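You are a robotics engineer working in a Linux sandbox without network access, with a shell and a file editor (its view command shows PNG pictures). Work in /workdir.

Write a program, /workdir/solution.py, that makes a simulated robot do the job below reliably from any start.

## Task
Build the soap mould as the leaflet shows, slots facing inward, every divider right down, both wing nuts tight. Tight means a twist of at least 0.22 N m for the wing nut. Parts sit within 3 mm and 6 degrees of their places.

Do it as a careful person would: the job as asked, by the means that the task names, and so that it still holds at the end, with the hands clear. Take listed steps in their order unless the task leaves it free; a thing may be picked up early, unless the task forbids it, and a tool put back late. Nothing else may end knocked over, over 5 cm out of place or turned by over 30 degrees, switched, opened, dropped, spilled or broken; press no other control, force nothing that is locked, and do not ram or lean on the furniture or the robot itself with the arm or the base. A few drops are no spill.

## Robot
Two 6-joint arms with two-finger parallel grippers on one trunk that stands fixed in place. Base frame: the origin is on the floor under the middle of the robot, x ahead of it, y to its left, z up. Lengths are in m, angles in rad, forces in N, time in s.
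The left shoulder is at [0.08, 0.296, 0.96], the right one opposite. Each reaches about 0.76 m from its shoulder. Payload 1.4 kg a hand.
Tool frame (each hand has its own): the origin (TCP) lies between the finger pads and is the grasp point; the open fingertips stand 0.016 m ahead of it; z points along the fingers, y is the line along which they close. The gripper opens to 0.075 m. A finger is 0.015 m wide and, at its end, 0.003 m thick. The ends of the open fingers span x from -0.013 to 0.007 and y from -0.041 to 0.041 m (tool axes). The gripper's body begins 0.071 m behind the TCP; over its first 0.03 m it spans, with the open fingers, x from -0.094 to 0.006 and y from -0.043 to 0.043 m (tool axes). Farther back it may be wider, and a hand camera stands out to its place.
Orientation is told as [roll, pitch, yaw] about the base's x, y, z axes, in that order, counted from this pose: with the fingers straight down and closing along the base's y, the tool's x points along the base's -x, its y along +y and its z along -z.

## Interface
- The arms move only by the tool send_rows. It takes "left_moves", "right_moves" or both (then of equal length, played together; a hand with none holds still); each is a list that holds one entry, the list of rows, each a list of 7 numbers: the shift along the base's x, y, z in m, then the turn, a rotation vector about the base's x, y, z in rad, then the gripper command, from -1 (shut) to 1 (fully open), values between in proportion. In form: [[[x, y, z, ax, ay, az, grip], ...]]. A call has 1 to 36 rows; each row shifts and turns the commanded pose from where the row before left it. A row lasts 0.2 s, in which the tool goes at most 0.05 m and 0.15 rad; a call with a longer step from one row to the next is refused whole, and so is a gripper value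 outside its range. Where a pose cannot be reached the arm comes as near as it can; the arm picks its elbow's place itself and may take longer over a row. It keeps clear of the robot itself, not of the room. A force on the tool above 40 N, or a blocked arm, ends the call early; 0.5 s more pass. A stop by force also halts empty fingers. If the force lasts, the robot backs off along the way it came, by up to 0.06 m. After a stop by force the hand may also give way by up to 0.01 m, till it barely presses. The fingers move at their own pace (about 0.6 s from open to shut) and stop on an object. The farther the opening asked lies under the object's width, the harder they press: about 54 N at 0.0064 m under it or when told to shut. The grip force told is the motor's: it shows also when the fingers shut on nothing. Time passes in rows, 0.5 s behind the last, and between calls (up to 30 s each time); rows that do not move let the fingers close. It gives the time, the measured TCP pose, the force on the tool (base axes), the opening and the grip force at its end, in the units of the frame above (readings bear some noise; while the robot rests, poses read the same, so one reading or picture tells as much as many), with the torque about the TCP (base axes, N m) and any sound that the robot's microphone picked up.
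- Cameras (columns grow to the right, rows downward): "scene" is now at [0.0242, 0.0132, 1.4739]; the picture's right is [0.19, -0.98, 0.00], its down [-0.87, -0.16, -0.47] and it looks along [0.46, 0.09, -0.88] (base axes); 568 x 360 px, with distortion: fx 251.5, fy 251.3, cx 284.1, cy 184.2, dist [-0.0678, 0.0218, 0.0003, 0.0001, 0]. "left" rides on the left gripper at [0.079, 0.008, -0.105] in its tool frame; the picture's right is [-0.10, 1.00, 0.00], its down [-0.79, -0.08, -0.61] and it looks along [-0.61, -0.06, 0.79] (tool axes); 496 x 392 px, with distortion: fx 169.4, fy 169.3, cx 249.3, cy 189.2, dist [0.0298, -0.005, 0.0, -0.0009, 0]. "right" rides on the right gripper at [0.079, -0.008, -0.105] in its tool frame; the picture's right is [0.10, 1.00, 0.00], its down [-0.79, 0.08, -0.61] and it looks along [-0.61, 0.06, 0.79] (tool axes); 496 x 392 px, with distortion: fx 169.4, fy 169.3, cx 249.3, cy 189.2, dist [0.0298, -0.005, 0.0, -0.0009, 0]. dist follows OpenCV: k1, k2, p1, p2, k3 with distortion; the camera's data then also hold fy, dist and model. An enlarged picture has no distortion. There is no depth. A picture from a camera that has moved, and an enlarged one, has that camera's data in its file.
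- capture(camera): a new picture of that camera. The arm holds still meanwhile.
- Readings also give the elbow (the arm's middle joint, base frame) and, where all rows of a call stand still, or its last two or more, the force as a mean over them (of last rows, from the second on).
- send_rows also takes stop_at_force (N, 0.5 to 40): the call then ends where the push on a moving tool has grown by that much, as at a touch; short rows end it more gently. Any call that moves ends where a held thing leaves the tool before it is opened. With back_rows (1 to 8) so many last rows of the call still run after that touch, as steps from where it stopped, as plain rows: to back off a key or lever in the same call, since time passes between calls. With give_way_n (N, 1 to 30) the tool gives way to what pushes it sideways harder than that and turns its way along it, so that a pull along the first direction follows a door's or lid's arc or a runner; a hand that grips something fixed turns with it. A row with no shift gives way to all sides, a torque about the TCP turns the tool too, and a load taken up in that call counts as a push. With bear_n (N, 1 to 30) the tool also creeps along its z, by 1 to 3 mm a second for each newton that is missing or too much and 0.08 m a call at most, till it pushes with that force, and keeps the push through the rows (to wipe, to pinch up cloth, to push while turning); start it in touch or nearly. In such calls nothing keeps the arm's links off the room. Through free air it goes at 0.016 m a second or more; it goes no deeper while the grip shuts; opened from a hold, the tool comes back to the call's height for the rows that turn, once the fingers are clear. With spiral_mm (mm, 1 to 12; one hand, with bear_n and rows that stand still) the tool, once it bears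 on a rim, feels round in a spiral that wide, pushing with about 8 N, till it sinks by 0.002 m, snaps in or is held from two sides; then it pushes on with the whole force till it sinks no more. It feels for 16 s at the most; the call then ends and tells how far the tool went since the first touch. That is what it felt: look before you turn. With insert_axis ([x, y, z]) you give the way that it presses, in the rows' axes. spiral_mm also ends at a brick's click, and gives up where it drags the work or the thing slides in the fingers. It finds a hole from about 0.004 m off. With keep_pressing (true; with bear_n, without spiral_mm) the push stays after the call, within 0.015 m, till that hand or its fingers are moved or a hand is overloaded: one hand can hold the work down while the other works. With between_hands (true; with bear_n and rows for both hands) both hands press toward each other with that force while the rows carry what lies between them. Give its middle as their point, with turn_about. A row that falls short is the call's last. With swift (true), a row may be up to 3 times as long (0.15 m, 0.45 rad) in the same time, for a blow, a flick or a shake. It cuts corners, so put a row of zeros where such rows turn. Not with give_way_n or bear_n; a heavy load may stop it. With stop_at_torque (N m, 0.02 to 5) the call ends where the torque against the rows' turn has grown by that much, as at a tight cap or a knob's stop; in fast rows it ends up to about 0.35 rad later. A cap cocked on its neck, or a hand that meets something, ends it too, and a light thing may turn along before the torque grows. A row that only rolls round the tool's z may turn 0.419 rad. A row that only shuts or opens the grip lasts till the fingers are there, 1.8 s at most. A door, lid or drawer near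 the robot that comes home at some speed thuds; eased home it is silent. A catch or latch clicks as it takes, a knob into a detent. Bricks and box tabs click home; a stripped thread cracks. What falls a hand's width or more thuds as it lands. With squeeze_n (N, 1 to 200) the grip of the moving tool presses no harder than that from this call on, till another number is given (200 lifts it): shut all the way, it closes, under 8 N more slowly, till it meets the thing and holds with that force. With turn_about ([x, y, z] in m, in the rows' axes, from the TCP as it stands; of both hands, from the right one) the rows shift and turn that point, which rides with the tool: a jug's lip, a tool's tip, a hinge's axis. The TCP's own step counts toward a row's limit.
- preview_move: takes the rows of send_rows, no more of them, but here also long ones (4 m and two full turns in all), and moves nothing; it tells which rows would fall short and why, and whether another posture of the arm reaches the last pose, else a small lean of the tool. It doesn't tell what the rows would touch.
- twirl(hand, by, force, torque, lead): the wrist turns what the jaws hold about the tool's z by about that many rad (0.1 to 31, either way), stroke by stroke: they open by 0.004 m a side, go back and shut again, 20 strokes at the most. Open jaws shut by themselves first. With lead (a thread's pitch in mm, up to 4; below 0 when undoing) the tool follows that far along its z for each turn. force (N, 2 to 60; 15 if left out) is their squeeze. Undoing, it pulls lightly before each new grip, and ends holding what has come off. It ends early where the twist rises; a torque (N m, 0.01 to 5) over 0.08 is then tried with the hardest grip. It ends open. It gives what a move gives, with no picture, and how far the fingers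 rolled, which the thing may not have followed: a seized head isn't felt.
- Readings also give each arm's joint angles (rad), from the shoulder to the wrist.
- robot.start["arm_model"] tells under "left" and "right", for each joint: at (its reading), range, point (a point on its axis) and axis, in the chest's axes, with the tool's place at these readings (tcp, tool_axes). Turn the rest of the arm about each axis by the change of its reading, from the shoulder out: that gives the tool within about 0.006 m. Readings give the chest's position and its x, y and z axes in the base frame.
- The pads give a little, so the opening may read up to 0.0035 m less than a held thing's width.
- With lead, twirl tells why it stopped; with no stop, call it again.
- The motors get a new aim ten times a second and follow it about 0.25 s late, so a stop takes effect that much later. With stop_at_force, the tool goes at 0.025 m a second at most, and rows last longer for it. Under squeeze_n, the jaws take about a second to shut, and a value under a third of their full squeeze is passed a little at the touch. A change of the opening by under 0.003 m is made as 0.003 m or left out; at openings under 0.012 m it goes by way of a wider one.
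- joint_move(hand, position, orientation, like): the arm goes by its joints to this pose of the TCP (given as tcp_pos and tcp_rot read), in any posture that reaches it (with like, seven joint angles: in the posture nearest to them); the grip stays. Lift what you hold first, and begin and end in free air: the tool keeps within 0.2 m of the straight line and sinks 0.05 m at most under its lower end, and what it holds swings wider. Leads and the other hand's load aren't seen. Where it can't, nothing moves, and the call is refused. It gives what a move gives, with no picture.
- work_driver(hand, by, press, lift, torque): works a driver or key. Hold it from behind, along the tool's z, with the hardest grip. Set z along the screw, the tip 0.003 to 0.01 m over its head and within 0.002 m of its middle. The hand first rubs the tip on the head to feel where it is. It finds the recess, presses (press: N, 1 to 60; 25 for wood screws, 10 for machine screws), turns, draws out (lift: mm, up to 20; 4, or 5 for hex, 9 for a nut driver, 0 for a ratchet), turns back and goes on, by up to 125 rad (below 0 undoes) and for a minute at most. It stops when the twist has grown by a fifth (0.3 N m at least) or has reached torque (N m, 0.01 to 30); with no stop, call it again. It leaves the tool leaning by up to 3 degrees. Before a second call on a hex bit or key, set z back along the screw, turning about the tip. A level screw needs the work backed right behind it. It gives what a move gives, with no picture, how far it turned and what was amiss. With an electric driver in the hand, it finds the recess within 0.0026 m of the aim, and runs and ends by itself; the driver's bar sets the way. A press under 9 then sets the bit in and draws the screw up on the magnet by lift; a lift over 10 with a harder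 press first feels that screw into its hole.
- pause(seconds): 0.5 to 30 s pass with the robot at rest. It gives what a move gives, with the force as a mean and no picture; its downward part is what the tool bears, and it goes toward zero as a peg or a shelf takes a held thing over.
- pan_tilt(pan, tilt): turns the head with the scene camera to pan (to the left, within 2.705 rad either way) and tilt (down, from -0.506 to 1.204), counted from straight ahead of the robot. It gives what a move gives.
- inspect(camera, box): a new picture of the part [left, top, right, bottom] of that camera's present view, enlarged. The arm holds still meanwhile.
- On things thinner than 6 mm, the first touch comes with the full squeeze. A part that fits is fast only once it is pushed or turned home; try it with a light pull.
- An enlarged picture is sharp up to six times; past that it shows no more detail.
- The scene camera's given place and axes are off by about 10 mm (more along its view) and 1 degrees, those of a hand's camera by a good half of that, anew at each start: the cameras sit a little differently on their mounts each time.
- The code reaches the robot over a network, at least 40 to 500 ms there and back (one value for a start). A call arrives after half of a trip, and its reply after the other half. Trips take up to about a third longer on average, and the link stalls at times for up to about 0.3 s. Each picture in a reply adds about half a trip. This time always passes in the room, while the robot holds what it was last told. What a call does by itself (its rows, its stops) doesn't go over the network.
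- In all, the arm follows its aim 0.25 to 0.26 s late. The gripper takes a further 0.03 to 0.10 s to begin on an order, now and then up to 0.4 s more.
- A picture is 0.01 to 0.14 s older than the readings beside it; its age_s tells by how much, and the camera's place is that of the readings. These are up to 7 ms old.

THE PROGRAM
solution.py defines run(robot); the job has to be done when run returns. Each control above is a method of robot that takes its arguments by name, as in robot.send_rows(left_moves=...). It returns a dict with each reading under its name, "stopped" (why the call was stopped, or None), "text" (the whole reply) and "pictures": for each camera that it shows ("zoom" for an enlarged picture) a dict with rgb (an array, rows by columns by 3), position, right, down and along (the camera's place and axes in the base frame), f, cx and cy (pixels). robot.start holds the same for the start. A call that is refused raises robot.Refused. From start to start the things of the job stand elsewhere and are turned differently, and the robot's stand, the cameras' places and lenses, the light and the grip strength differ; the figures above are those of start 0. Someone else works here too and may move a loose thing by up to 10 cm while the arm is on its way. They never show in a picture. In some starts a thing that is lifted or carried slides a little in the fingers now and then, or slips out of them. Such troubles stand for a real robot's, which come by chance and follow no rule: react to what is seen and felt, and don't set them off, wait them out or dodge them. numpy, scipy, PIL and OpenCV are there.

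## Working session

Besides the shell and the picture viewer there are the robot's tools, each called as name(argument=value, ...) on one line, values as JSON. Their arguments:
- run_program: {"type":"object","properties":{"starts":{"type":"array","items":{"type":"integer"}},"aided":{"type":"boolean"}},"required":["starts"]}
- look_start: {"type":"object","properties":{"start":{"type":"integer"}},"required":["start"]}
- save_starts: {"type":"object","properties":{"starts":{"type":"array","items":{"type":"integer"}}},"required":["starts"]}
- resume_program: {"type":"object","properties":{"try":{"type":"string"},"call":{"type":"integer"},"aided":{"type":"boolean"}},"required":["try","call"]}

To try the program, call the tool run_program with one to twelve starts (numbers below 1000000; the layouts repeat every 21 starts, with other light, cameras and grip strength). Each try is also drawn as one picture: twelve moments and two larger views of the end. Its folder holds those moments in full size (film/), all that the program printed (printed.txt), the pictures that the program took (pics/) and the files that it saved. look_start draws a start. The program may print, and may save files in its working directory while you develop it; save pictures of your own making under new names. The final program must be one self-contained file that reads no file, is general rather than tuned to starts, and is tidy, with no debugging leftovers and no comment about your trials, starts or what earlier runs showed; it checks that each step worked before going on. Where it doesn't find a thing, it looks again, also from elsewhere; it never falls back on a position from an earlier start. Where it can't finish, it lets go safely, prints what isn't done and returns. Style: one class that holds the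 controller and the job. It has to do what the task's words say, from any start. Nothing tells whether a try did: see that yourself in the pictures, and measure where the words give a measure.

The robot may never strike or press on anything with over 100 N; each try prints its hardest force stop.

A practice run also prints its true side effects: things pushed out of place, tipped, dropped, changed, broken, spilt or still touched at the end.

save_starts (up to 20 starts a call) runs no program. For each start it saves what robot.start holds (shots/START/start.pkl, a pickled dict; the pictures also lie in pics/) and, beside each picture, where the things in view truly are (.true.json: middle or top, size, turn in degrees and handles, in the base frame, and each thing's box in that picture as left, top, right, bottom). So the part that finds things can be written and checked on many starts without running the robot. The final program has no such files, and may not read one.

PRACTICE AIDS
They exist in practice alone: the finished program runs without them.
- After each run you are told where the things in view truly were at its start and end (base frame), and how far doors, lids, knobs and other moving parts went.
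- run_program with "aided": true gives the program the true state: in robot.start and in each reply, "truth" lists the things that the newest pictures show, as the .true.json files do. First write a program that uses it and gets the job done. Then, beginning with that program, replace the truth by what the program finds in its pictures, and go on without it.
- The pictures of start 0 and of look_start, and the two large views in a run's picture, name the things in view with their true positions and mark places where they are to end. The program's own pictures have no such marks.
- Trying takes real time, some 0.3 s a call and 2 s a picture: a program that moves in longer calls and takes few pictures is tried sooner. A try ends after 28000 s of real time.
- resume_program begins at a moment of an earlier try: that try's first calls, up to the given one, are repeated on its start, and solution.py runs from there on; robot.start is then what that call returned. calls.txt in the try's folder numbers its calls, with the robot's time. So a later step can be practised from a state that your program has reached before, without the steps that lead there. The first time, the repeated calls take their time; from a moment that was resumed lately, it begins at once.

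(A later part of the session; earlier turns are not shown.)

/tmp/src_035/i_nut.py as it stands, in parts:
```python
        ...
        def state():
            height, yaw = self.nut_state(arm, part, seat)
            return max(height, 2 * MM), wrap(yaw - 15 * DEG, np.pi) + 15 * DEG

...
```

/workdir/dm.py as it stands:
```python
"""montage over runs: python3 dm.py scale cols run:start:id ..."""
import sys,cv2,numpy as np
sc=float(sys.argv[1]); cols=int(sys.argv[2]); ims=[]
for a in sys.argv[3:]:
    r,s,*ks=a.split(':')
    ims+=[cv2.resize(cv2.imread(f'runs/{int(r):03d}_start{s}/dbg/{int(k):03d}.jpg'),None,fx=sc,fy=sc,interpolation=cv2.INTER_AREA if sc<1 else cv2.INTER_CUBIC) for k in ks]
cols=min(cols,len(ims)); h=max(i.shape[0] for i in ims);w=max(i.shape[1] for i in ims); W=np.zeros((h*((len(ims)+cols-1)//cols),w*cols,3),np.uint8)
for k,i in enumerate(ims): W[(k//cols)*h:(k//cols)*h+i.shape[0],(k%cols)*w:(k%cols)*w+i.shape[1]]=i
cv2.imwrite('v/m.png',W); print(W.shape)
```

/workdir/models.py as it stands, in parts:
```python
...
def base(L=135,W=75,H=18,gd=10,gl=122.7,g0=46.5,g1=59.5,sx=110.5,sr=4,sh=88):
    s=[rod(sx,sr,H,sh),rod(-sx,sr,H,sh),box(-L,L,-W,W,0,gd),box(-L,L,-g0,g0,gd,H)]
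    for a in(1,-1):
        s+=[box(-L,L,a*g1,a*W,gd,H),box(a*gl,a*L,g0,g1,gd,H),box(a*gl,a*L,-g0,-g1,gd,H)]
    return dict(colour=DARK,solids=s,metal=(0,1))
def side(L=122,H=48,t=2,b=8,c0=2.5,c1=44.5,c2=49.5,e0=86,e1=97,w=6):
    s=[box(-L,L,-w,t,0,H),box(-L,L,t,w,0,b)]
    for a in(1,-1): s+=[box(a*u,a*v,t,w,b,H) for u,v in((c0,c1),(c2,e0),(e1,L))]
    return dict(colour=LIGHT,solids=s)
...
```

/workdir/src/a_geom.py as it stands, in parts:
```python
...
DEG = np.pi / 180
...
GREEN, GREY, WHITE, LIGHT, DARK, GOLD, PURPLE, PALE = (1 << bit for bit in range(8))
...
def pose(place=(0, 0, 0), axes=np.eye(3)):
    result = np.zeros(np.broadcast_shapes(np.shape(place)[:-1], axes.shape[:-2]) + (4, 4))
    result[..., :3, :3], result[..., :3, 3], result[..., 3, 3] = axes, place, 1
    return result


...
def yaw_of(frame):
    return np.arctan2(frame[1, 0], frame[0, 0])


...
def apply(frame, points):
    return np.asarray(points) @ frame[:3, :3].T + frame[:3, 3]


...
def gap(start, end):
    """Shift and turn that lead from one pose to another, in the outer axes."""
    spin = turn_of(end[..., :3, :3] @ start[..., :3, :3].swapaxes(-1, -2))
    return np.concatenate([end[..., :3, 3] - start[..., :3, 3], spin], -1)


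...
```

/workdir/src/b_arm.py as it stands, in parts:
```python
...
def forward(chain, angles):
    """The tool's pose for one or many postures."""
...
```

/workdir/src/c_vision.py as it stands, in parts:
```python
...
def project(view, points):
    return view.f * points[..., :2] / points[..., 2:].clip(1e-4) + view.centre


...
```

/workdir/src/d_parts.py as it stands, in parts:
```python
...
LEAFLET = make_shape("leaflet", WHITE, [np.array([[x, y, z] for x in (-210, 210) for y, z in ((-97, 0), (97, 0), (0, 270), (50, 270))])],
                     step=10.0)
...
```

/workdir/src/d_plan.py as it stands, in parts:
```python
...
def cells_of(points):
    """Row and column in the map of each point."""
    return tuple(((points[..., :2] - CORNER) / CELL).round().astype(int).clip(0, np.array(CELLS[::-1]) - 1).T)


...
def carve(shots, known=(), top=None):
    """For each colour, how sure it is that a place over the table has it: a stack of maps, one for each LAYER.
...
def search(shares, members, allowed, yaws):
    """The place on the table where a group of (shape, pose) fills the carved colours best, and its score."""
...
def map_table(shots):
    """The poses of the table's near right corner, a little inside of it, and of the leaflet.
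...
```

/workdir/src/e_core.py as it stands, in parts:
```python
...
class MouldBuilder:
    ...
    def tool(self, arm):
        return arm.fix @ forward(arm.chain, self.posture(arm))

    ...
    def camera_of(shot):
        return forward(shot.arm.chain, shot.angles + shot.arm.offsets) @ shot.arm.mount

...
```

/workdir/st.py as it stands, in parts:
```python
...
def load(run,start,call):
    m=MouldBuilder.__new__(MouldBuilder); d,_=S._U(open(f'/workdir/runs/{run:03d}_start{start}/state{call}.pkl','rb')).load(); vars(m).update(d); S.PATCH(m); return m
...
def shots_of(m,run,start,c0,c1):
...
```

```bash
cd /workdir && awk '/== saved clamp bar call 576/{n++} n>=1' runs/047_start34/printed.txt | awk '/Setback/{print; exit} {print}' | sed -E 's/( [0-9.]+\/[0-9]+){9,11}/ ../' | cut -c1-160
```

```text
== saved clamp bar call 576 t 1062.6
plan wing nut [5.66 5.66 1.21] right slop [-2.  0. -1.] tip [ 0.   11.87 19.39] tilt [-22, 48] to [ 420.   -210.    742.84] 120
#158 look r NUT z6.0 0.96/130 shift [-2.2  2.3  1.2] fix [-2.8 -0.  -0. ]
#159 look r NUT z5.9 0.90/128 shift [ 0.9 -0.5  0. ] fix [-0.2  0.   0. ]
  approach miss [-1.4  0.5  2.5 -0.1 -0.   0. ] [ 0.6  0.8 -0.5]
  width 0.0368 0.037
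#160 load r NUT z6.0 0.81/132 shift [0. 0. 0.] fix [0. 0. 0.] held [-0.3  0.1  0.2  0.  -0.3 -0.3]
#161 load r NUT z5.9 0.91/137 shift [0. 0. 0.] fix [0. 0. 0.] held [ 0.   0.4 -0.1  0.3 -0.   0. ]
  put [-1.5 -4.8 -2.4 -0.7  0.3 -0.2] [-0.9  0.6  0.8]
#162 look r NUT z6.0 0.69/144 shift [-0.9 -0.3 -0.6] fix [-2.   0.  -0.1]
plan wing nut [6.11 6.11 0.31] right slop [-0. -0.  0.] tip [-1.   0.  18.5] tilt [0, 0] to [418.9  -50.56 812.  ] 125
#163 look r NUT z5.5 0.51/117 shift [-1.5  0.8  0.6] fix [-1.5  0.  -0. ]
#164 look r NUT z6.0 0.61/127 shift [ 0.   2.5 -0.6] fix [-1.4  0.   0. ]
  approach miss [-0.9  0.5  2.2  0.   0.1 -0. ] [-1.9  0.1  0.2]
  width 0.0136 0.015
#165 load r NUT z5.6 0.64/106 shift [0. 0. 0.] fix [0. 0. 0.] held [ 0.8  0.3 -0.2  0.5 -0.7  1. ]
#166 load r NUT z5.6 0.83/120 shift [0. 0. 0.] fix [0. 0. 0.] held [-0.   0.  -0.4 -0.1  0.7  0. ]
#167 look r BASE z1.8 .. 0.97/122 shift [0.6 0.8 0.1] fix [1.9 0.4 0. ] held [ 0.1 -0.2  0.  -0.   0.  -0.6]
  watch [37 35 35 40 40 40 56 56 56 83 83 83 29 11 37] [0.24 0.26 1.01]
#168 side l NUT z3.4 .. 0.84/133 shift [0. 0. 0.] fix [0. 0. 0.]
   change [ 0.5 -0.3 -4.9  0.2 -0.2 -0. ]
#169 look r BASE z6.0 .. 0.67/193 shift [-0.3 -0.2 -0. ] fix [-0.2  0.1 -0.2] held [ 2.4  0.2  0.3 -0.3  0.   0.3]
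  from [ 0.5 -0.2 18.1 -0.2  0.1  0. ]
#170 side l NUT z4.1 .. 0.96/132 shift [0. 0. 0.] fix [0. 0. 0.]
   change [ 0.5 -0.1  0.8  0.1  0.1 -0. ]
  at [ 0.5 -0.2  8.5  0.1  0.2 -0.2] [-0.4 -0.4  0.7]
#171 side l NUT z4.1 .. 0.94/128 shift [0. 0. 0.] fix [0. 0. 0.]
   change [0.7 0.3 0.8 0.2 0.2 0. ]
  at [ 0.7 -0.3  8.6 -0.3  0.2 -0.1] [-1.2 -0.1  2.3]
  bar felt [-0.5 -1.1 -1.   0.5 -0.2 -0.1] [-1.3 -0.4  4.6]
#172 look r NUT z4.3 .. 0.57/108 shift [ 0.4 -0.6  0. ] fix [0. 0. 0.]
  nut 6.38 [  0.1  -0.    7.6   0.1   0.  -89.2] [-0.3 -0.1 -5.6 -0.1  0.  -0.1] width 0.0139
#173 look r NUT z4.3 .. 0.64/110 shift [-0.4  0.9  0.2] fix [0. 0. 0.]
  nut 5.75 [  0.1  -0.1   6.9   0.1   0.  -87.7] [-0.   0.2 -4.5 -0.2  0.  -0.1] width 0.0139
#174 look r NUT z4.3 .. 0.60/110 shift [ 0.1  0.2 -0.1] fix [ 0. -0.  0.]
  nut 5.12 [  0.   -0.1   6.3   0.1   0.  -88.4] [-0.1  0.4 -3.5 -0.1  0.1  0.1] width 0.0136
#175 look r NUT z4.3 .. 0.64/109 shift [-0.2 -0.   0.1] fix [-0.  0. -0.]
  nut 4.49 [  0.1  -0.1   5.6   0.1   0.  -88.7] [-0.3  0.4 -3.5  0.  -0.1  0.1] width 0.0136
#176 look r NUT z4.3 .. 0.50/89 shift [ 0.1  0.4 -0. ] fix [ 0. -0.  0.]
  nut 3.87 [  0.   -0.2   4.8   0.1   0.1 -88.4] [-0.5  0.3 -3.9  0.   0.1 -0.1] width 0.0136
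#177 look r NUT z4.3 .. 0.60/97 shift [ 0.7 -0.  -0.2] fix [ 0. -0.  0.]
  nut 3.24 [  0.   -0.2   4.1   0.1   0.  -88.3] [ 0.1  0.5 -1.9 -0.1  0.1  0. ] width 0.0136
#178 look r NUT z4.3 .. 0.51/93 shift [-0.5  0.6  0.1] fix [-0.  0. -0.]
  nut 2.61 [  0.   -0.2   3.5   0.1   0.  -88.6] [ 0.7  0.5 -2.8 -0.1  0.1 -0.1] width 0.0136
#179 look r NUT z4.3 .. 0.52/95 shift [ 0.4 -0.   0.1] fix [ 0.  0. -0.]
  nut 1.99 [ -0.   -0.1   2.9   0.1   0.  -88. ] [-0.   1.  -2.3 -0.2 -0.  -0.2] width 0.0136
#180 look r NUT z4.3 .. 0.54/92 shift [-0.1 -0.   0.1] fix [0. 0. 0.]
  nut 1.36 [  0.1  -0.2   2.2   0.1   0.1 -87.9] [-0.3  0.8 -1.1 -0.1  0.1 -0.2] width 0.0136
#181 look r NUT z4.3 .. 0.54/90 shift [ 0.2  0.  -0.1] fix [0. 0. 0.]
  nut 0.73 [  0.1  -0.2   1.6   0.1   0.  -87.4] [ 0.3  0.8 -0.5 -0.1 -0.1  0.1] width 0.0136
#182 look r NUT z4.3 .. 0.49/89 shift [ 0.9 -1.1 -0.2] fix [ 0. -0. -0.]
  nut 0.1 [  0.1  -0.2   1.    0.1   0.  -88.2] [-0.   1.1  0.6 -0.2 -0.  -0.1] width 0.0139
#183 look r NUT z4.3 .. 0.49/80 shift [-1.1  0.6  0. ] fix [ 0. -0. -0.]
  nut 0.0 [ -0.   -0.4   0.7   0.1   0.1 -87.3] [-8.7  2.5  4.2 -0.7 -1.  -2.3] width 0.0168
Setback: the jaws did not shut on the wing nut.
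```

```bash
cd /workdir && export OMP_NUM_THREADS=1; python3 -c "
from st import *
import re
for s in (34,31):
  for c in sorted(int(re.search(r'state(\d+)',f)[1]) for f in glob.glob(f'runs/047_start{s}/state*')):
    m=load(47,s,c); print(c,(m.base.pose[:2,3]*1e3).round(),round(yaw_of(m.base.pose)/DEG),end='; ')
  print()
"; grep -E '^base|dragged|spin' runs/047_start34/printed.txt; python3 dm.py 0.75 4 47:34:167:171:172:177:180:181:182:183
```

```text
101 [511. 145.] 8; 214 [418.  61.] 90; 245 [420.  61.] 90; 295 [420.  60.] 89; 326 [420.  60.] 90; 359 [422.  59.] 90; 391 [420.  60.] 90; 424 [419.  61.] 90; 454 [419.  61.] 90; 488 [420.  62.] 90; 529 [418.  61.] 89; 576 [420.  59.] 90; 742 [420.  61.] 90; 782 [474.  46.] 50; 800 [476.  49.] 51; 840 [488.  39.] 41; 858 [486.  41.] 41; 898 [498.  23.] 25; 916 [498.  23.] 26; 956 [507.   3.] 10; 974 [505.   4.] 10; 
97 [ 466. -116.] 87; 189 [462.   0.] 91; 218 [463.  -1.] 91; 251 [464.   0.] 91; 282 [464.   1.] 91; 314 [466.   0.] 91; 368 [466.   1.] 91; 399 [466.   1.] 91; 431 [466.   2.] 91; 488 [465.   3.] 91; 516 [462.   2.] 91; 566 [465.   1.] 91; 569 [465.   1.] 91; 612 [464.   0.] 91; 819 [466.  -0.] 91; 1054 [464.   1.] 93; 1091 [527.  26.] 140; 1130 [524.  18.] 135; 
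base [510.52 145.32] 8.461143074198604 left 0.19950224826751378
  dragged base left [-10.76 -73.12   0.  ] [ -4.02 -70.38  -0.  ] [-0.3  3.1  0. ]
  spin 13.075884757186452 15.164416139263746
base [500.93 104.12] 23.624093098462414 left 0.18301976763223965
  dragged base left [-64.63  37.77  -0.  ] [-60.97  41.5   -0.  ] [ 4.9 -0.9 -0.9]
  spin 14.41607589923362 6.7677136964907145
base [449.11 137.35] 30.801461476713616 left 0.14642560813401892
  dragged base left [ 38.8  -61.67   0.  ] [ 32.86 -67.52   0.  ] [-6.2  3.8  1.1]
  spin 14.530358196669448 17.165652881115637
base [454.38  95.35] 47.67694410988906 left 0.10864705220131554
  dragged base right [ 30.82 -50.32  -0.  ] [ 24.91 -41.89  -0.  ] [ 0.4  4.8 -0.3]
  spin 8.8949952848963 7.4614241637325645
base [464.96  67.92] 55.49726126290097 left 0.10787388668461385
  dragged base left [-62.66  23.28   0.  ] [-58.38  30.94   0.  ] [5.5 0.8 0.4]
  spin 13.425414045597664 14.558834465248262
base [436.62  84.27] 69.5660076939019 left 0.05769560303189442
  dragged base left [-55.03 -17.35   0.  ] [-52.75  -9.72   0.  ] [ 3.8  1.3 -0.7]
  spin 10.243975825464789 9.537082990009658
base [398.23  74.89] 79.40236529053396 left 0.04522461767071473
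  dragged base right [ 42.   -16.76   0.  ] [ 41.08 -16.5   -0.  ] [-4.6 -2.  -0.4]
  spin 8.453092016178433 9.801949723508251
base [418.12  60.67] 89.55637565820892 left 0.002816806128612718
(582, 1488, 3)
```

View /workdir/v/m.png

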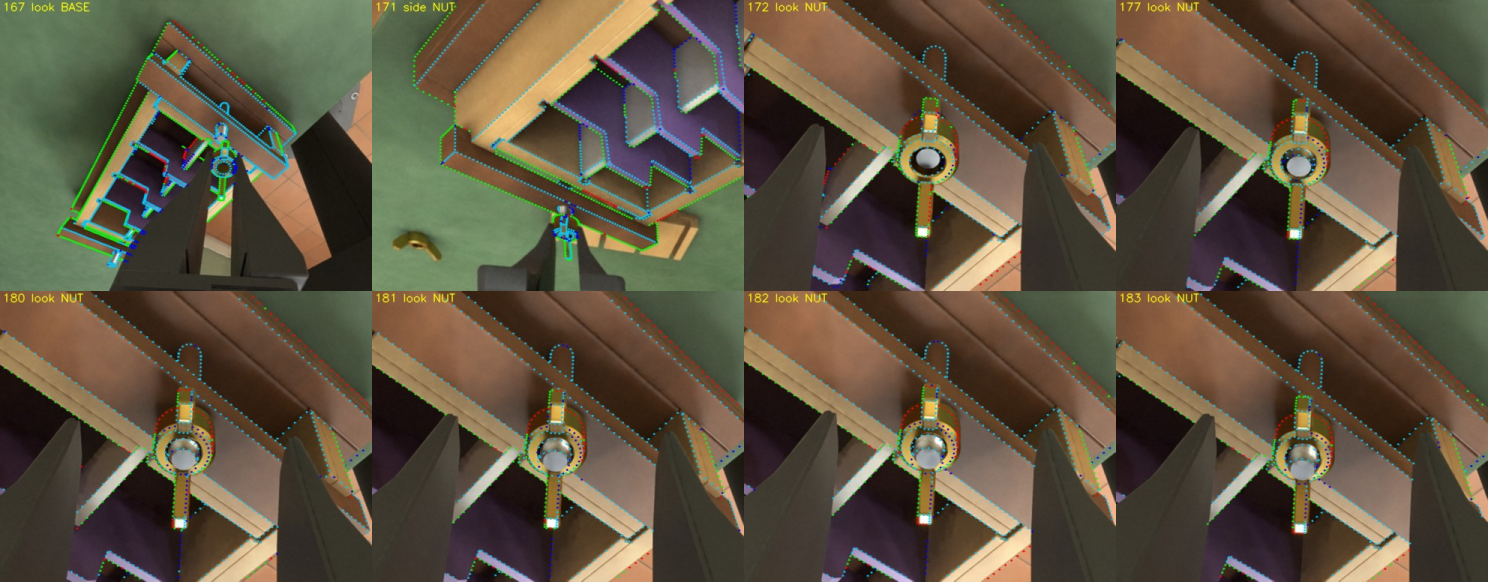

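```bash
cd /workdir && cat > t_nz.py <<'E'
import glob,re,sys,numpy as np
for d in sorted(sum((glob.glob(f'runs/{r}_*') for r in sys.argv[1:]),[])):
    out=''
    for l in open(d+'/printed.txt'):
        if l.startswith('  bar felt'):
            a=re.findall(r'\[([^\]]*)\]',l); out+=f'\n{d[5:]} felt {a[0].split()[2]} F{a[1].split()[2]}:'
        if l.startswith('  nut '):
            a=re.findall(r'\[([^\]]*)\]',l); t=float(l.split()[1]); out+=' %.1f'%(float(a[1].split()[2])+max(t-1,1.5))
            w=float(l.split()[-1])
            if abs(w-.0138)>.0006: out+='(w%.1f)'%(w*1e3)
    print(out,end='')
E
python3 t_nz.py 046 047
```

```text
046_start12 felt -2.4 F6.4: -0.2 -0.2 -0.2 0.0 0.1 0.0 -0.7 0.1 0.4 0.5 0.5 0.3
046_start12 felt -0.4 F4.7: -0.9 0.5 0.3 -0.2 -0.5 0.2 -0.6 0.2 -0.4 0.0 0.2 -0.1
046_start14 felt -0.9 F4.7: -0.5 -0.2 0.1 0.6 0.7 -0.3 -1.2 0.2 -0.4 -0.1 -0.1 0.5
046_start14 felt -1.7 F5.1: -0.2 -0.1 -0.2 -0.8 1.0 0.2 0.2 0.9 -0.2 0.3 0.2 -0.5 -0.1
046_start15 felt -1.1 F5.6: -0.0 -0.2 -1.0 0.6 -0.2 0.8 -1.0 -0.6 -0.1 -1.0 -0.2 0.3
046_start15 felt -2.2 F6.1: -0.3 -0.7 0.3 1.1 -0.4 -0.4 -0.1 -0.1 -0.6 -0.2 0.4 -0.9 0.1
046_start16 felt -1.1 F2.1: 0.6 0.9 -1.6 0.1 -0.3 -0.8 0.5 -1.0 -0.3 0.7 0.3 0.2 -0.3
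046_start16 felt -2.1 F4.5: -0.6 -0.0 0.0 1.3 0.1 -0.1 -0.5 0.0 0.6 0.1 1.0 0.6
046_start18 felt -1.8 F6.7: -0.0 -0.5 -0.2 0.3 0.1 -0.3 0.0 -0.6 -0.7 -0.9 0.1 1.7
046_start18 felt -2.1 F5.7: -0.1 0.3 0.6 0.2 0.1 0.6 0.4 0.9 0.6 1.1 -0.1 -0.1
046_start4 felt -2.5 F4.3: 0.8 0.8 0.6 -0.6 0.8 -0.1 0.6 0.0 0.6 0.6 0.3 0.0
046_start4 felt -1. F7.9: 0.9 0.1 0.4 -0.3 0.2 0.4 1.3 0.4 0.7 0.2 -0.5 -1.3 -0.6
047_start21 felt -0.8 F5.4: -0.7 -0.2 -0.4 0.2 0.3 0.2 -0.8 0.9 -0.6 0.4 -0.1 0.2
047_start21 felt -1.2 F5.3: 0.1 0.6 0.3 0.3 0.5 -0.1 0.9 0.0 0.7 0.2 -0.2 -0.7 -0.1
047_start22 felt -0.9 F6.: -0.3 0.3 0.3 0.1 0.5 -0.5 -0.3 0.5 0.2 -0.6 0.3 -0.3
047_start22 felt -2.1 F5.5: 0.2 -0.0 0.2 0.0 -0.4 0.9 0.6 0.1 0.1 0.4 0.3 0.1 0.6
047_start26 felt -1.6 F6.1: -0.3 -0.0 -0.2 0.3 0.2 -0.1 -1.0 -1.6 1.0 0.8 0.3 1.1
047_start26 felt -2. F5.4: -0.2 -0.0 -0.1 1.0 0.7 0.6 -0.0 0.9 -0.5 0.2 0.8 -0.2 0.3 -1.6
047_start28 felt -1.1 F5.6: -0.7 -0.5 0.7 0.8 -0.4 0.4 0.4 1.1 0.4 -0.3 -0.3 1.0
047_start28 felt -1.5 F5.9: 0.1 -0.1 -0.4 -0.3 -0.2 -0.4 0.0 -0.7 0.0 -0.6 -0.1 -0.9 -1.2 2.6 0.0
047_start29 felt -1.7 F6.3: -0.2 0.7 -0.1 0.5 0.7 -0.9 0.9 -0.7 0.1 -0.4 0.7 0.4
047_start29 felt -1.4 F6.2: -0.3 0.8 -0.4 -0.8 -0.3 0.3 0.2 -0.8 -0.6 0.0 -1.2 -0.1 -0.7
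047_start31 felt -2.1 F4.2: -0.7 0.0 1.0 0.4 -1.6 -0.1 0.2 -0.2 0.7 0.4 -0.5 -0.1
047_start31 felt -1.9 F4.4: -0.6 -0.5 -0.8 -0.5 1.1 -0.2 -0.6 -1.7 -0.2 -0.2 -0.7 -0.6 -0.3 6.9(w25.8)
047_start31 felt -1.6 F2.6: 0.4
047_start32 felt -2. F3.6: -0.2 -0.0 -0.6 0.4 0.2 -0.1 0.2 -0.6 2.7 0.4 -0.3 0.0
047_start32 felt -0.5 F3.7: -1.4 0.2 -0.3 -0.1 0.1 -0.0 -0.2 -0.2 0.5 -0.5 0.0 0.0 0.6 -1.0 0.1 -0.3
047_start34 felt -1. F4.6: -0.2 0.2 0.6 -0.0 -1.0 0.3 -1.2 -0.8 0.4 1.0 2.1 5.7(w16.8)
047_start34 felt 0.5 F4.4: 5.7(w18.0)
047_start34 felt 0. F5.3: 7.3(w17.1)
047_start34 felt -0.4 F6.8: 5.7(w17.1)
047_start34 felt -0.3 F6.9: 6.6(w17.1)
047_start38 felt -1.1 F5.2: -0.8 0.7 -0.4 0.7 0.6 0.1 -1.0 0.0 -0.5 -1.3 0.1 0.8
047_start38 felt -3. F5.8: -0.1 0.5 0.1 0.1 0.8 0.5 -0.1 1.1 -0.9 0.0 0.2 1.0 1.0
047_start40 felt -2.1 F7.4: -0.1 -0.8 -0.3 -1.1 0.1 0.9 0.2 -1.1 0.5 1.0 1.4 1.0
047_start40 felt -1.8 F4.5: -0.9 0.4 0.9 0.2 0.5 1.4 1.1 -0.3 1.3 -0.2 0.4 -1.4 -0.6
```

```bash
cd /workdir && grep -E -A8 'saved stock call (782|840|898)' runs/047_start34/printed.txt | sed -E 's/( [0-9.]+\/[0-9]+){9,11}/ ../' | cut -c1-160; sed -n '735,743p;790,801p' runs/047_start34/calls.txt; ls runs/047_start34/pics | tail -8;  grep -B22 'did not shut' runs/047_start31/printed.txt | sed -E 's/( [0-9.]+\/[0-9]+){9,11}/ ../' | cut -c1-160
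```

```text
== saved stock call 782 t 1621.6
#190 look r BASE z1.9 .. 0.86/169 shift [2.6 1.4 0.6] fix [ 0.8  0.6 -0.2]
#191 look r BASE z1.8 .. 0.77/157 shift [ 0.2  1.6 -0. ] fix [-0.5 -0.1  0.1]
  bar felt [ 6.5  1.   0.5 -0.2  0.9  0.1] [-0.5 -0.8  4.4]
#192 look r NUT z4.2 .. 0.58/100 shift [-0.7 -0.  -0. ] fix [-0. -0. -0.]
  nut 0.0 [  -0.6   -0.4    0.5    0.3    0.2 -108.1] [-1.1  1.7  4.2 -0.4  0.2 -3.6] width 0.018
Setback: the jaws did not shut on the wing nut.
  in Runti build > work > fasten > take_nut call 800 t 1662.6
== saved trouble call 800 t 1662.6
--
== saved stock call 840 t 1723.1
#199 look r BASE z1.8 .. 0.83/172 shift [-0.4  1.   0.4] fix [ 1.2  0.6 -0.2]
#200 look r BASE z1.7 .. 0.78/165 shift [ 1.3 -0.4 -0.2] fix [-0.5 -0.   0.1]
  bar felt [ 8.2  1.6  0.  -0.2  1.1 -0.2] [-3.2 -2.9  5.3]
#201 look r NUT z4.3 .. 0.43/93 shift [-2.1  0.6 -0. ] fix [-0. -0.  0.]
  nut 0.0 [  -0.6   -0.     0.8    0.3   -0.  -119.6] [-2.   2.4  5.8 -0.1  0.6 -3.4] width 0.0171
Setback: the jaws did not shut on the wing nut.
  in Runti build > work > fasten > take_nut call 858 t 1764.0
== saved trouble call 858 t 1764.0
--
== saved stock call 898 t 1824.7
#208 look r BASE z1.6 .. 0.78/169 shift [1.8 0.5 0.5] fix [ 0.5  0.3 -0.2]
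#209 look r BASE z1.6 .. 0.77/161 shift [ 0.7 -0.9 -0.2] fix [ 0.3  0.  -0.1]
  bar felt [ 7.3 -0.9 -0.4  0.   1.1 -0.2] [2.1 1.8 6.8]
#210 look r NUT z4.2 .. 0.62/102 shift [-2.4  0.5  0.1] fix [-0. -0. -0.]
  nut 0.0 [  -0.5    0.2    1.     0.3    0.  -135.5] [ 1.2  2.   4.2 -0.4  0.3 -3.4] width 0.0171
Setback: the jaws did not shut on the wing nut.
  in Runti build > work > fasten > take_nut call 916 t 1866.2
== saved trouble call 916 t 1866.2
735 1542.8 s send_rows
736 1544.2 s send_rows
737 1550.6 s send_rows
738 1551.1 s inspect
739 1553.9 s send_rows
740 1555.8 s send_rows
741 1557.9 s send_rows
742 1559.6 s send_rows
743 1560.8 s send_rows
790 1643.2 s send_rows
791 1645.2 s send_rows
792 1647.2 s send_rows
793 1649.7 s send_rows
794 1651.1 s send_rows
795 1653.9 s send_rows
796 1654.2 s inspect
797 1657.0 s send_rows
798 1658.9 s send_rows
799 1660.9 s send_rows
800 1662.6 s send_rows
801 1663.7 s send_rows
993_left.json
993_left.png
995_left.json
995_left.png
997_left.json
997_left.png
999_right.json
999_right.png
#225 look l NUT z4.4 .. 0.00/0 0.57/118 shift [-0.2 -0.   0. ] fix [ 0.  0. -0.]
  nut 3.65 [  0.2   0.    4.7  -0.1  -0.  -87.7] [ 0.4 -0.4 -3.3  0.3  0.  -0.1] width 0.0138
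#226 look l NUT z4.4 .. 0.00/0 0.57/121 shift [ 0.3  0.2 -0. ] fix [-0. -0.  0.]
  nut 3.02 [  0.1  -0.1   4.   -0.   -0.  -88.1] [ 0.1 -0.4 -3.7 -0.  -0.1 -0. ] width 0.0138
#227 look l NUT z4.4 .. 0.00/0 0.53/110 shift [ 0.2 -0.  -0.1] fix [-0. -0.  0.]
  nut 2.39 [  0.1  -0.    3.5   0.   -0.  -88.2] [ 0.3 -0.  -1.7 -0.  -0.   0. ] width 0.0138
#228 look l NUT z4.4 .. 0.00/0 0.64/122 shift [0.3 0.1 0.1] fix [-0. -0.  0.]
  nut 1.77 [  0.1  -0.1   2.8   0.    0.  -88.1] [ 0.2 -0.1 -1.7 -0.  -0.   0.1] width 0.0138
#229 look l NUT z4.4 .. 0.00/0 0.66/124 shift [ 0.   0.  -0.1] fix [-0. -0.  0.]
  nut 1.14 [  0.2  -0.1   2.2  -0.    0.  -88.7] [ 0.3 -0.  -2.2  0.2  0.2  0. ] width 0.0138
#230 look l NUT z4.4 .. 0.00/0 0.66/123 shift [ 0.2  0.2 -0. ] fix [-0. -0.  0.]
  nut 0.51 [  0.1  -0.    1.6  -0.    0.  -88.6] [-0.3 -0.2 -2.1  0.1 -0.1  0. ] width 0.0138
#231 look l NUT z4.4 .. 0.00/0 0.63/120 shift [-1.3 -0.4 -0.2] fix [ 0. -0. -0.]
  nut 0.0 [  0.2  -0.1   1.1  -0.    0.  -88. ] [-0.4  0.5 -1.8 -0.2  0.1 -0.1] width 0.0138
  twist -58 0.103 friction 0.06 lag 1.6
  twist -66 0.153 friction 0.06 lag 1.6
  twist -74 0.273 friction 0.06 lag 2.6
#232 look l BASE z1.8 .. 0.00/0 0.87/103 0.59/30 shift [-0.5  1.3 -0.2] fix [ 0.1 -0.  -0. ] held [-0.5  0.3 -0.  -0.1  0.   0.4]
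  twist -82 0.243 friction 0.06 lag 2.3
#233 look l BASE z1.7 .. 0.00/0 0.71/78 0.25/16 shift [0.7 0.3 0.1] fix [ 0. -0. -0.] held [ 0.5 -0.   0.  -0.   0.   0. ]
#234 look l NUT z4.0 .. 0.00/0 0.64/136 shift [ 0.9 -0.3  2.7] fix [ 0.  0. -0.]
  nut 0.0 [  0.4  -0.7   0.6   0.    0.3 -77.2] [ 8.2  6.9  5.4 -1.2  1.3  1.9] width 0.0258
Setback: the jaws did not shut on the wing nut.
```

```bash
cd /workdir && export OMP_NUM_THREADS=1; python3 -c "
from st import *
for s,c in ((34,742),(34,800),(34,858),(34,916),(34,974),(31,1054)):
    m=load(47,s,c); a=min(m.arms,key=lambda a:m.tool(a)[2,3])
    goal=a.fix@forward(a.chain,a.aim+a.offsets-a.sag); cmd=a.fix@forward(a.chain,a.aim+a.offsets)
    print(s,c,a.side,'q',(a.aim/DEG).round(),'sag',a.sag/DEG,'aim-q',(a.aim-a.angles)/DEG,'cmd-goal',(cmd-goal)[:3,3]*1e3,'now-goal',(m.tool(a)-goal)[:3,3]*1e3,'F',a.force)
"
```

```text
34 742 right q [ 42.  45. -13.  63.  -1. -86.] sag [-0.15  1.28 -2.    2.    0.3   0.42] aim-q [-0.91  1.22 -2.94  2.43 -0.67  2.  ] cmd-goal [-0.32 -0.55 -1.19] now-goal [-7.04  5.28 -5.05] F [-1.3  2.6 -0.4]
34 800 right q [ 44.  48. -18.  66.  -1. -66.] sag [-0.09  1.3  -2.    2.    0.43  0.39] aim-q [-0.42  1.33 -3.34  2.87  0.45  3.63] cmd-goal [-1.1  -0.1  -1.26] now-goal [-1.85  0.43 -5.35] F [-0.6  0.4  0. ]
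34 858 right q [ 44.  50. -22.  67.  -2. -54.] sag [-0.11  1.56 -2.    2.    0.29  0.48] aim-q [-0.81  1.46 -3.47  3.25  0.68  3.13] cmd-goal [-1.4  -1.03 -2.94] now-goal [-2.58  1.8  -6.62] F [1.6 1.7 0.2]
34 916 right q [ 44.  52. -27.  69.  -1. -40.] sag [-0.1   1.45 -2.    2.    0.37  0.31] aim-q [-0.36  1.51 -3.74  3.07  0.14  3.44] cmd-goal [-1.52 -0.77 -2.14] now-goal [-2.5  -1.13 -6.84] F [ 1.1 -0.3  1. ]
34 974 right q [ 43.  56. -32.  72.  -1. -25.] sag [-0.07  1.48 -2.    2.    0.22  0.36] aim-q [-0.62  1.76 -4.3   3.43  0.82  3.74] cmd-goal [-1.73 -1.12 -2.29] now-goal [-2.65 -2.26 -7.08] F [1.7 1.9 0.5]
31 1054 left q [ -19.   41.   -7.   56.   -1. -100.] sag [ 0.74  0.11  0.15 -0.48  0.43 -2.  ] aim-q [ 1.1  -0.24 -0.25 -0.19  1.63 -3.26] cmd-goal [ 5.19  5.79 -1.74] now-goal [-5.11 -4.88 -3.2 ] F [-1.6 -0.1  0.3]
```

```bash
cd /workdir && export OMP_NUM_THREADS=1; python3 -c "
from st import *
import re
np.set_printoptions(precision=1)
for s in (34,31,21,22,26,28,29,32,38,40):
  cs=sorted(int(re.search(r'state(\d+)',f)[1]) for f in glob.glob(f'runs/047_start{s}/state*'))
  for c in (cs[:13:3]+cs[13:14] if s==34 else [cs[0],cs[-1]]):
    m=load(47,s,c)
    print(s,c,*[f'{a.side[0]}{int(a.resting)} {(a.aim-a.angles)/DEG} {(gap(forward(a.chain,a.aim),forward(a.chain,a.angles))*np.repeat([1e3,57.3],3))}' for a in m.arms])
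"
```

```text
34 101 l1 [ 0.  -0.2  0.4 -0.2  0.1 -0.2] [ 0.9  0.2  1.3 -0.1 -0.1 -0.2] r0 [-0.1 -0.2  0.2 -0.3  0.1 -0.1] [-0.6  0.4 -0.1 -0.2  0.2 -0. ]
34 295 l0 [ 0.  -0.4 -0.3  0.4 -0.1  0.3] [-0.8  0.3 -4.6  0.3  0.3  0.2] r0 [-0.1  0.8 -0.2 -0.6  0.1  0. ] [-1.7 -2.2  2.3 -0.1 -0.1  0. ]
34 391 l0 [-0.9 -0.5  0.4 -0.1  0.7 -0.4] [ 2.9  1.  -0.3  0.1  0.5  0.2] r0 [ 0.1 -0.1 -0.9  0.5  0.2  0.2] [-0.9 -2.9 -4.9 -0.5  0.3  0.1]
34 488 l0 [ 0.1  0.3  0.   0.  -0.6  0.6] [0.2 0.9 1.4 0.3 0.  0.7] r0 [ 0.2  0.3 -1.7  0.8  0.1  0.3] [-0.4 -4.3 -5.2 -0.6  0.3  0. ]
34 742 l1 [ 0.3 -0.  -0.3  0.3  0.1  0.3] [ 0.8 -1.4 -1.5 -0.1  0.  -0. ] r0 [-0.9  1.2 -2.9  2.4 -0.7  2. ] [-6.7  5.5 -4.2  1.1  0.1  2.8]
34 782 l1 [-0.1 -0.4 -0.3  0.8 -0.3  0.2] [ 2.   2.  -2.8  0.3  0.   0.3] r0 [ 0.3  0.2 -1.6  1.1  0.3  0.9] [-4.8 -3.3 -5.2 -0.4  0.3  0.6]
31 97 l1 [ 0.3 -0.3  0.2  0.2 -0.1  0.3] [ 2.   0.1  0.1  0.1 -0.1  0.1] r0 [ 0.  -0.3  0.1 -0.2 -0.2  0.2] [-0.9  0.6 -2.1  0.2  0.4  0.2]
31 1130 l0 [ 0.2 -0.2 -0.7  0.7 -0.1  0.1] [-1.3 -0.5 -4.2  0.2  0.2 -0.1] r1 [-0.  -0.9  0.9  0.5  0.1  0.4] [ 5.2 -2.9  0.7 -0.3 -0.4  0.4]
21 96 l1 [ 0.6 -0.1  0.3  0.2 -0.2  0.5] [ 2.3 -0.9  0.6  0.3 -0.2 -0.1] r0 [ 0.2  0.5 -0.5 -0.2 -0.2  0.1] [-1.9 -2.   1.5  0.1  0.2 -0.1]
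21 943 l0 [-0.1 -0.4  0.  -0.1  0.   0.1] [-0.4  0.7 -2.1  0.2  0.4  0.1] r1 [-0.6  0.1 -0.5  0.7 -0.1 -0.6] [ 2.1  2.4 -1.8  0.1 -0.3  0.1]
22 99 l1 [-0.  -0.2  0.3 -0.1 -0.1  0.1] [0.5 0.7 0.5 0.1 0.1 0.1] r0 [ 0.1 -0.6  0.5 -0.4 -0.  -0.2] [ 0.7 -0.1 -0.4  0.   0.5 -0.3]
22 1074 l0 [ 0.1 -0.3 -0.7  0.5 -0.   0.4] [-1.7  0.2 -4.3  0.3  0.4  0.3] r1 [-0.4 -0.3  0.3 -0.1  0.1  0.2] [ 1.   0.7  0.2 -0.   0.2  0.5]
26 99 l1 [ 0.1 -0.4  0.4  0.1 -0.2 -0.1] [ 1.5  1.2  0.2  0.2  0.1 -0.1] r0 [-0.5  0.2  0.2 -0.4  0.   0. ] [ 0.3  2.   1.9 -0.  -0.1  0.5]
26 1060 l0 [-0.1 -0.7 -0.2  0.2 -0.1  0.3] [-0.3  0.8 -5.2  0.5  0.5  0.4] r1 [-0.5  0.2 -0.9  1.   0.3  0.3] [ 0.9  0.3 -3.  -0.5 -0.1  0.7]
28 99 l1 [ 0.1 -0.4  0.1  0.6  0.2 -0.3] [ 3.3  0.8 -1.   0.  -0.3 -0.5] r0 [ 0.3 -0.6  0.3 -0.2 -0.4  0.3] [-0.2 -0.6 -1.7  0.4  0.4  0.1]
28 986 l0 [ 0.1  0.1 -0.7  0.3 -0.1  0.2] [-2.5  0.6 -2.6  0.2  0.3  0.1] r1 [-0.4 -0.5  0.4  0.3  0.   0. ] [ 3.4 -0.3  0.1 -0.1 -0.2  0.4]
29 97 l1 [ 0.3 -0.7  0.6  0.3 -0.6  0.5] [3.3 1.9 0.  0.5 0.1 0.3] r0 [-0.4 -0.1 -0.7  0.7  0.1 -0.1] [-2.3  1.7 -3.5 -0.1  0.1  0.3]
29 1101 l0 [-0.2 -0.3 -0.3  0.3 -0.2  0. ] [-0.1  1.8 -2.8  0.3  0.2  0.2] r1 [-0.1  0.1  0.1 -0.1 -0.3  0. ] [ 0.6  1.3  0.9  0.2 -0.3  0.2]
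32 102 l1 [ 0.  -0.4  0.1  0.4 -0.  -0.3] [ 2.2  1.2 -1.1  0.1 -0.1 -0.3] r0 [ 0.3 -0.1  0.3 -0.2 -0.2  0. ] [ 1.4 -1.2  0.4  0.1  0.1 -0.3]
32 1344 l0 [-0.1  0.2 -1.4  0.8 -0.  -0.1] [-2.5  1.5 -4.7  0.2  0.4  0. ] r1 [ 0.4 -0.5  0.2  0.4 -0.1  1. ] [ 1.9 -3.2 -1.  -0.1 -0.1  0.6]
38 98 l1 [ 0.1 -0.1  0.4  0.   0.1 -0.2] [ 1.6  0.2  1.1  0.1 -0.2 -0.4] r0 [-0.2 -0.7  0.8 -0.6  0.  -0. ] [1.4 0.7 0.  0.  0.4 0.1]
38 1051 l0 [-0.  -1.   0.2 -0.1  0.   0.3] [-0.6  0.5 -5.1  0.5  0.8  0.3] r1 [-0.6  0.1 -0.   0.   0.1 -0.7] [ 1.   2.2  0.4 -0.1 -0.2 -0.1]
40 97 l1 [ 0.  -0.1  0.   0.5 -0.5 -0. ] [ 1.6  2.3 -0.5  0.6 -0.2  0. ] r0 [-0.4 -0.6  0.4 -0.3  0.  -0.3] [-0.8  1.9 -1.5 -0.2  0.5  0.1]
40 1006 l0 [-0.1 -0.2 -0.5  0.6  0.1 -0.1] [ 0.1  0.4 -3.1 -0.1  0.1 -0. ] r1 [ 0.3 -0.2 -0.   0.4 -0.6  0.8] [ 1.6 -0.9 -0.6  0.3 -0.4  0.5]
```

```bash
cd /workdir && awk '/== saved wing nut call 908/{n++} n>=1' runs/047_start32/printed.txt | awk '/did not stay/{print; exit} {print}' | sed -E 's/( [0-9.]+\/[0-9]+){9,12}/ ../; s/shift \[0. 0. 0.\] fix \[0. 0. 0.\]//' | cut -c1-150;  python3 dm.py 0.75 4 47:32:$(awk '/== saved wing nut call 908/{n++} n>=1' runs/047_start32/printed.txt | grep -E '^#' | sed -n '7p;9p;10p;11p;12p;13p;14p;15p' | sed -E 's/#([0-9]+).*/\1/' | paste -sd:)
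```

```text
== saved wing nut call 908 t 1644.6
plan wing nut [8.85 8.85 0.7 ] right slop [ 0. -0. -0.] tip [-0.   -5.63 25.76] tilt [30, 30] to [450.52 120.26 812.  ] -73
#221 look r NUT z6.0 0.74/155 shift [ 1.  -2.6  0.1] fix [-0.8 -0.  -0.1]
#222 look r NUT z6.0 0.78/151 shift [-0.2 -0.2  0.1] fix [ 0.7  0.1 -0.1]
  approach miss [ 1.6 -1.   3.   0.2  0.  -0.1] [0.3 0.5 0. ]
  width 0.0368 0.037
#223 load r NUT z5.9 0.72/141  held [ 0.   0.3  0.6 -0.4 -0.2 -0.2]
#224 load r NUT z6.0 0.75/140  held [ 0.6 -0.4 -1.3  0.8 -2.4  0.4]
#225 look r BASE z1.4 .. 0.80/112 shift [1.6 3.7 0.2] fix [-2.6 -0.1  0.3] held [ 0.2 -0.  -0.1  0.  -0.  -0. ]
  watch [152  96  27  27  22 143   3  78  78  78 114  22  22  20   2] [0.19 0.24 0.98]
#226 side l NUT z2.8 .. 0.60/76 
   change [-2.8  0.4  1.4  0.  -0.7  0. ]
#227 look r BASE z6.0 .. 0.73/271 shift [ 0.5 -0.3  0.1] fix [1.7 0.  0.1] held [ 2.9 -1.3 -0.8  0.3  0.1 -0.1]
  from [-0.8  0.  19.   0.2  0.1 -0. ]
#228 side l NUT z3.1 .. 0.77/87 
   change [-2.7  0.4  0.8 -0.2 -2.6  0.1]
  at [-5.1  4.1 18.4  1.1 -2.1  0. ] [-4.7 -6.2  1.9]
#229 look r BASE z6.0 .. 0.54/210 shift [ 0.5 -0.8 -0.2] fix [0.6 0.1 0.1] held [ 3.4 -0.9 -0.6 -0.3  0.2 -0.7]
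  from [-0.1  0.1 19.3  0.1 -0.1  0. ]
#230 side l NUT z3.2 .. 0.55/61 
   change [-1.7  0.3  1.1 -0.2 -1.5  0. ]
  at [-2.8  5.1 16.5  1.2 -1.3 -0.1] [2.3 1.7 2.9]
#231 look r BASE z6.0 .. 0.40/144 shift [-0.8  1.1  0.1] fix [ 0.5 -0.1 -0.1] held [ 1.6 -1.2 -0.8  0.   0.1 -0.3]
  from [ 0.3  0.1 17.  -0.   0.1 -0.1]
#232 side l NUT z3.1 .. 0.43/51 
   change [-1.4  0.2  0.4 -0.1 -1.2  0. ]
  at [-1.2  0.8 14.6  0.2 -1.3  0. ] [0.9 0.6 1.7]
#233 look r BASE z6.0 .. 0.29/136 shift [ 0.3  0.1 -0. ] fix [-0.3 -0.   0. ] held [ 1.7 -0.4 -0.3 -0.1  0.  -0.2]
  from [ 0.4 -0.2 16.6 -0.1 -0.1  0. ]
#234 side l NUT z3.1 .. 0.46/53 
   change [-2.5  0.4  1.8 -0.2 -2.2  0. ]
  at [-2.3  0.4 15.2 -0.1 -2.1  0.1] [-1.4 -2.   1.5]
#235 look r BASE z6.0 .. 0.20/100 shift [ 0.6 -0.2 -0.1] fix [ 0.4 -0.1 -0. ] held [ 4.3 -0.3 -0.3  0.1  0.   0.1]
  from [ 0.8 -0.8 16.4 -0.2 -0.3  0. ]
#236 side l NUT z3.1 .. 0.47/56 
   change [-2.3  0.3 -0.  -0.1 -1.4  0. ]
  at [-1.2  0.2 15.3 -0.1 -1.6 -0.1] [-0.6 -0.4  2.3]
#237 look r BASE z6.0 .. 0.26/108 shift [-0.6  0.8  0. ] fix [-0.  -0.1  0. ] held [ 2.5 -0.3 -0.2  0.1  0.1 -0. ]
  from [ 0.9 -0.1 17.3 -0.  -0.2 -0.2]
#238 side l NUT z3.2 .. 0.37/55 
   change [-0.6  0.1 -1.1  0.  -1.3 -0. ]
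  at [-0.6  4.  13.3  1.  -1.2 -0.1] [ 0.6 -1.6  0.9]
#239 look r BASE z5.9 .. 0.39/128 shift [0.  0.8 0.1] fix [-0.  0. -0.] held [ 0.4  0.7  0.1 -0.1  0.  -0.2]
  from [-2.3  3.4 18.3  0.9  0.5 -0. ]
#240 side l NUT z3.3 .. 0.34/53 
   change [ 0.1 -0.   0.1 -0.1 -0.8 -0. ]
  at [ 1.1  4.1 11.9  0.9 -0.6 -0.3] [3.3 1.6 2.3]
#241 look r BASE z6.0 .. 0.34/116 shift [-1.3  0.5  0.1] fix [-0.1 -0.1 -0.1] held [ 0.1 -0.1 -0.3 -0.1 -0.   0.2]
  from [ 2.3  0.7 14.3  0.1 -0.4 -0.2]
#242 side l NUT z3.1 .. 0.50/52 
   change [-2.   0.3  1.8 -0.2 -2.1  0. ]
  at [-0.1  1.  14.5  0.1 -2.  -0.2] [-3.9 -5.2  2.1]
#243 look r BASE z6.0 .. 0.26/96 shift [-0.1  0.1  0.1] fix [ 0.1 -0.1 -0.1] held [ 3.4 -0.6 -0.2 -0.1  0.   0.1]
  from [ 3.4 -1.3 15.8 -0.3 -0.6 -0.3]
#244 side l NUT z3.1 .. 0.42/42 
   change [-2.8  0.4  0.9 -0.2 -0.7 -0. ]
  at [-0.   0.1 15.3 -0.1 -0.9 -0.1] [-5.3 -7.9  2. ]
Setback: the wing nut would not go in.
  in Runti build > work > fasten > start_nut > lower call 1011 t 1839.0
== saved trouble call 1011 t 1839.0
#245 load r NUT z6.0 0.38/83  held [-0.3 -0.1 -1.8 -0.7  7.5 -0.6]
  put [ 1.5  1.2 -7.4 -0.  -0.2  0. ] [ 0.3 -0.3  1.2]
#246 look r NUT z6.0 0.00/0 shift [ 0. -0.  0.] fix [-0. -0. -0.]
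Setback: the wing nut did not stay as it was set down.
(582, 1488, 3)
```

View /workdir/v/m.png

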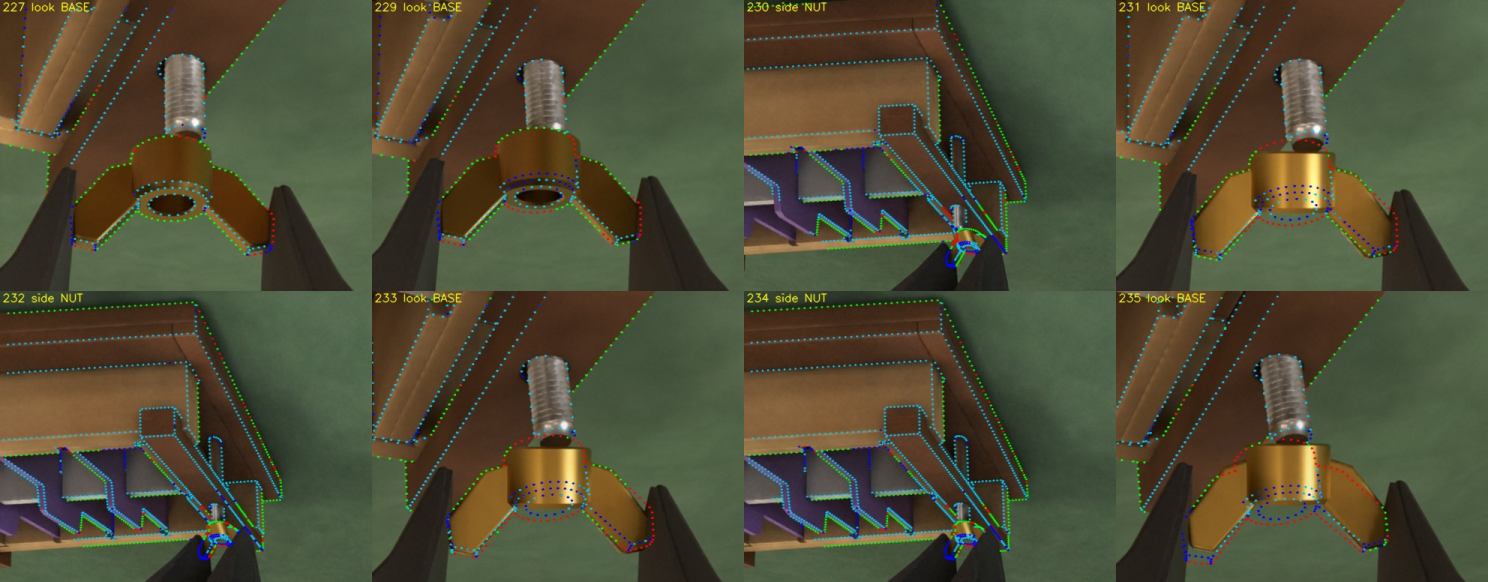

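```bash
cd /workdir && export OMP_NUM_THREADS=1 && cp -r src src_047 && cat > t_map.py <<'E'
from st import *
import re,resource,time,sys
ims=[]
for s in map(int,sys.argv[1:]):
    c=min(int(re.search(r'state(\d+)',f)[1]) for f in glob.glob(f'runs/047_start{s}/state*'))
    m=load(47,s,c); sh=[(x.view,m.camera_of(x)) for x in shots_of(m,47,s,0,c)]
    r0=resource.getrusage(0).ru_maxrss; t=time.time()
    corner,leaf=map_table(sh); print(s,len(sh),r0//1024,resource.getrusage(0).ru_maxrss//1024,round(time.time()-t,1),leaf[:2,3],yaw_of(leaf)/DEG)
    v,cam=sh[1]; im=v.image.astype(np.uint8).copy()
    for p in project(v,apply(inv(cam)@leaf,LEAFLET.at)): cv2.circle(im,tuple(int(x) for x in p.clip(-999,999)),1,(255,0,0),-1)
    g=carve(sh); mp=(np.dstack([g[WHITE][2],g[GREEN][0],g[WHITE][12]]).astype(np.float32).clip(0,1)*255).astype(np.uint8)
    r,cc=cells_of(apply(leaf,LEAFLET.at)); mp[r,cc]=(255,255,0)
    ims.append(np.vstack([im,cv2.resize(mp[::-1,::-1],(496,298))]))
if len(ims)==6: cv2.imwrite('v/a.png',cv2.resize(np.vstack([np.hstack(ims[:3]),np.hstack(ims[3:])])[...,::-1],None,fx=.85,fy=.85))
E
python3 t_map.py 31 21 32 34 29 26
```

```text
31 24 199 550 1.1 [ 0.84 -0.09] -92.0
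21 24 551 722 0.9 [0.79 0.02] -101.0
32 24 722 742 0.8 [0.92 0.02] -89.0
34 24 742 742 0.8 [0.86 0.05] -97.00000000000001
29 24 742 742 0.7 [0.82 0.16] -89.0
26 24 742 742 0.8 [ 0.75 -0.19] -83.0
```

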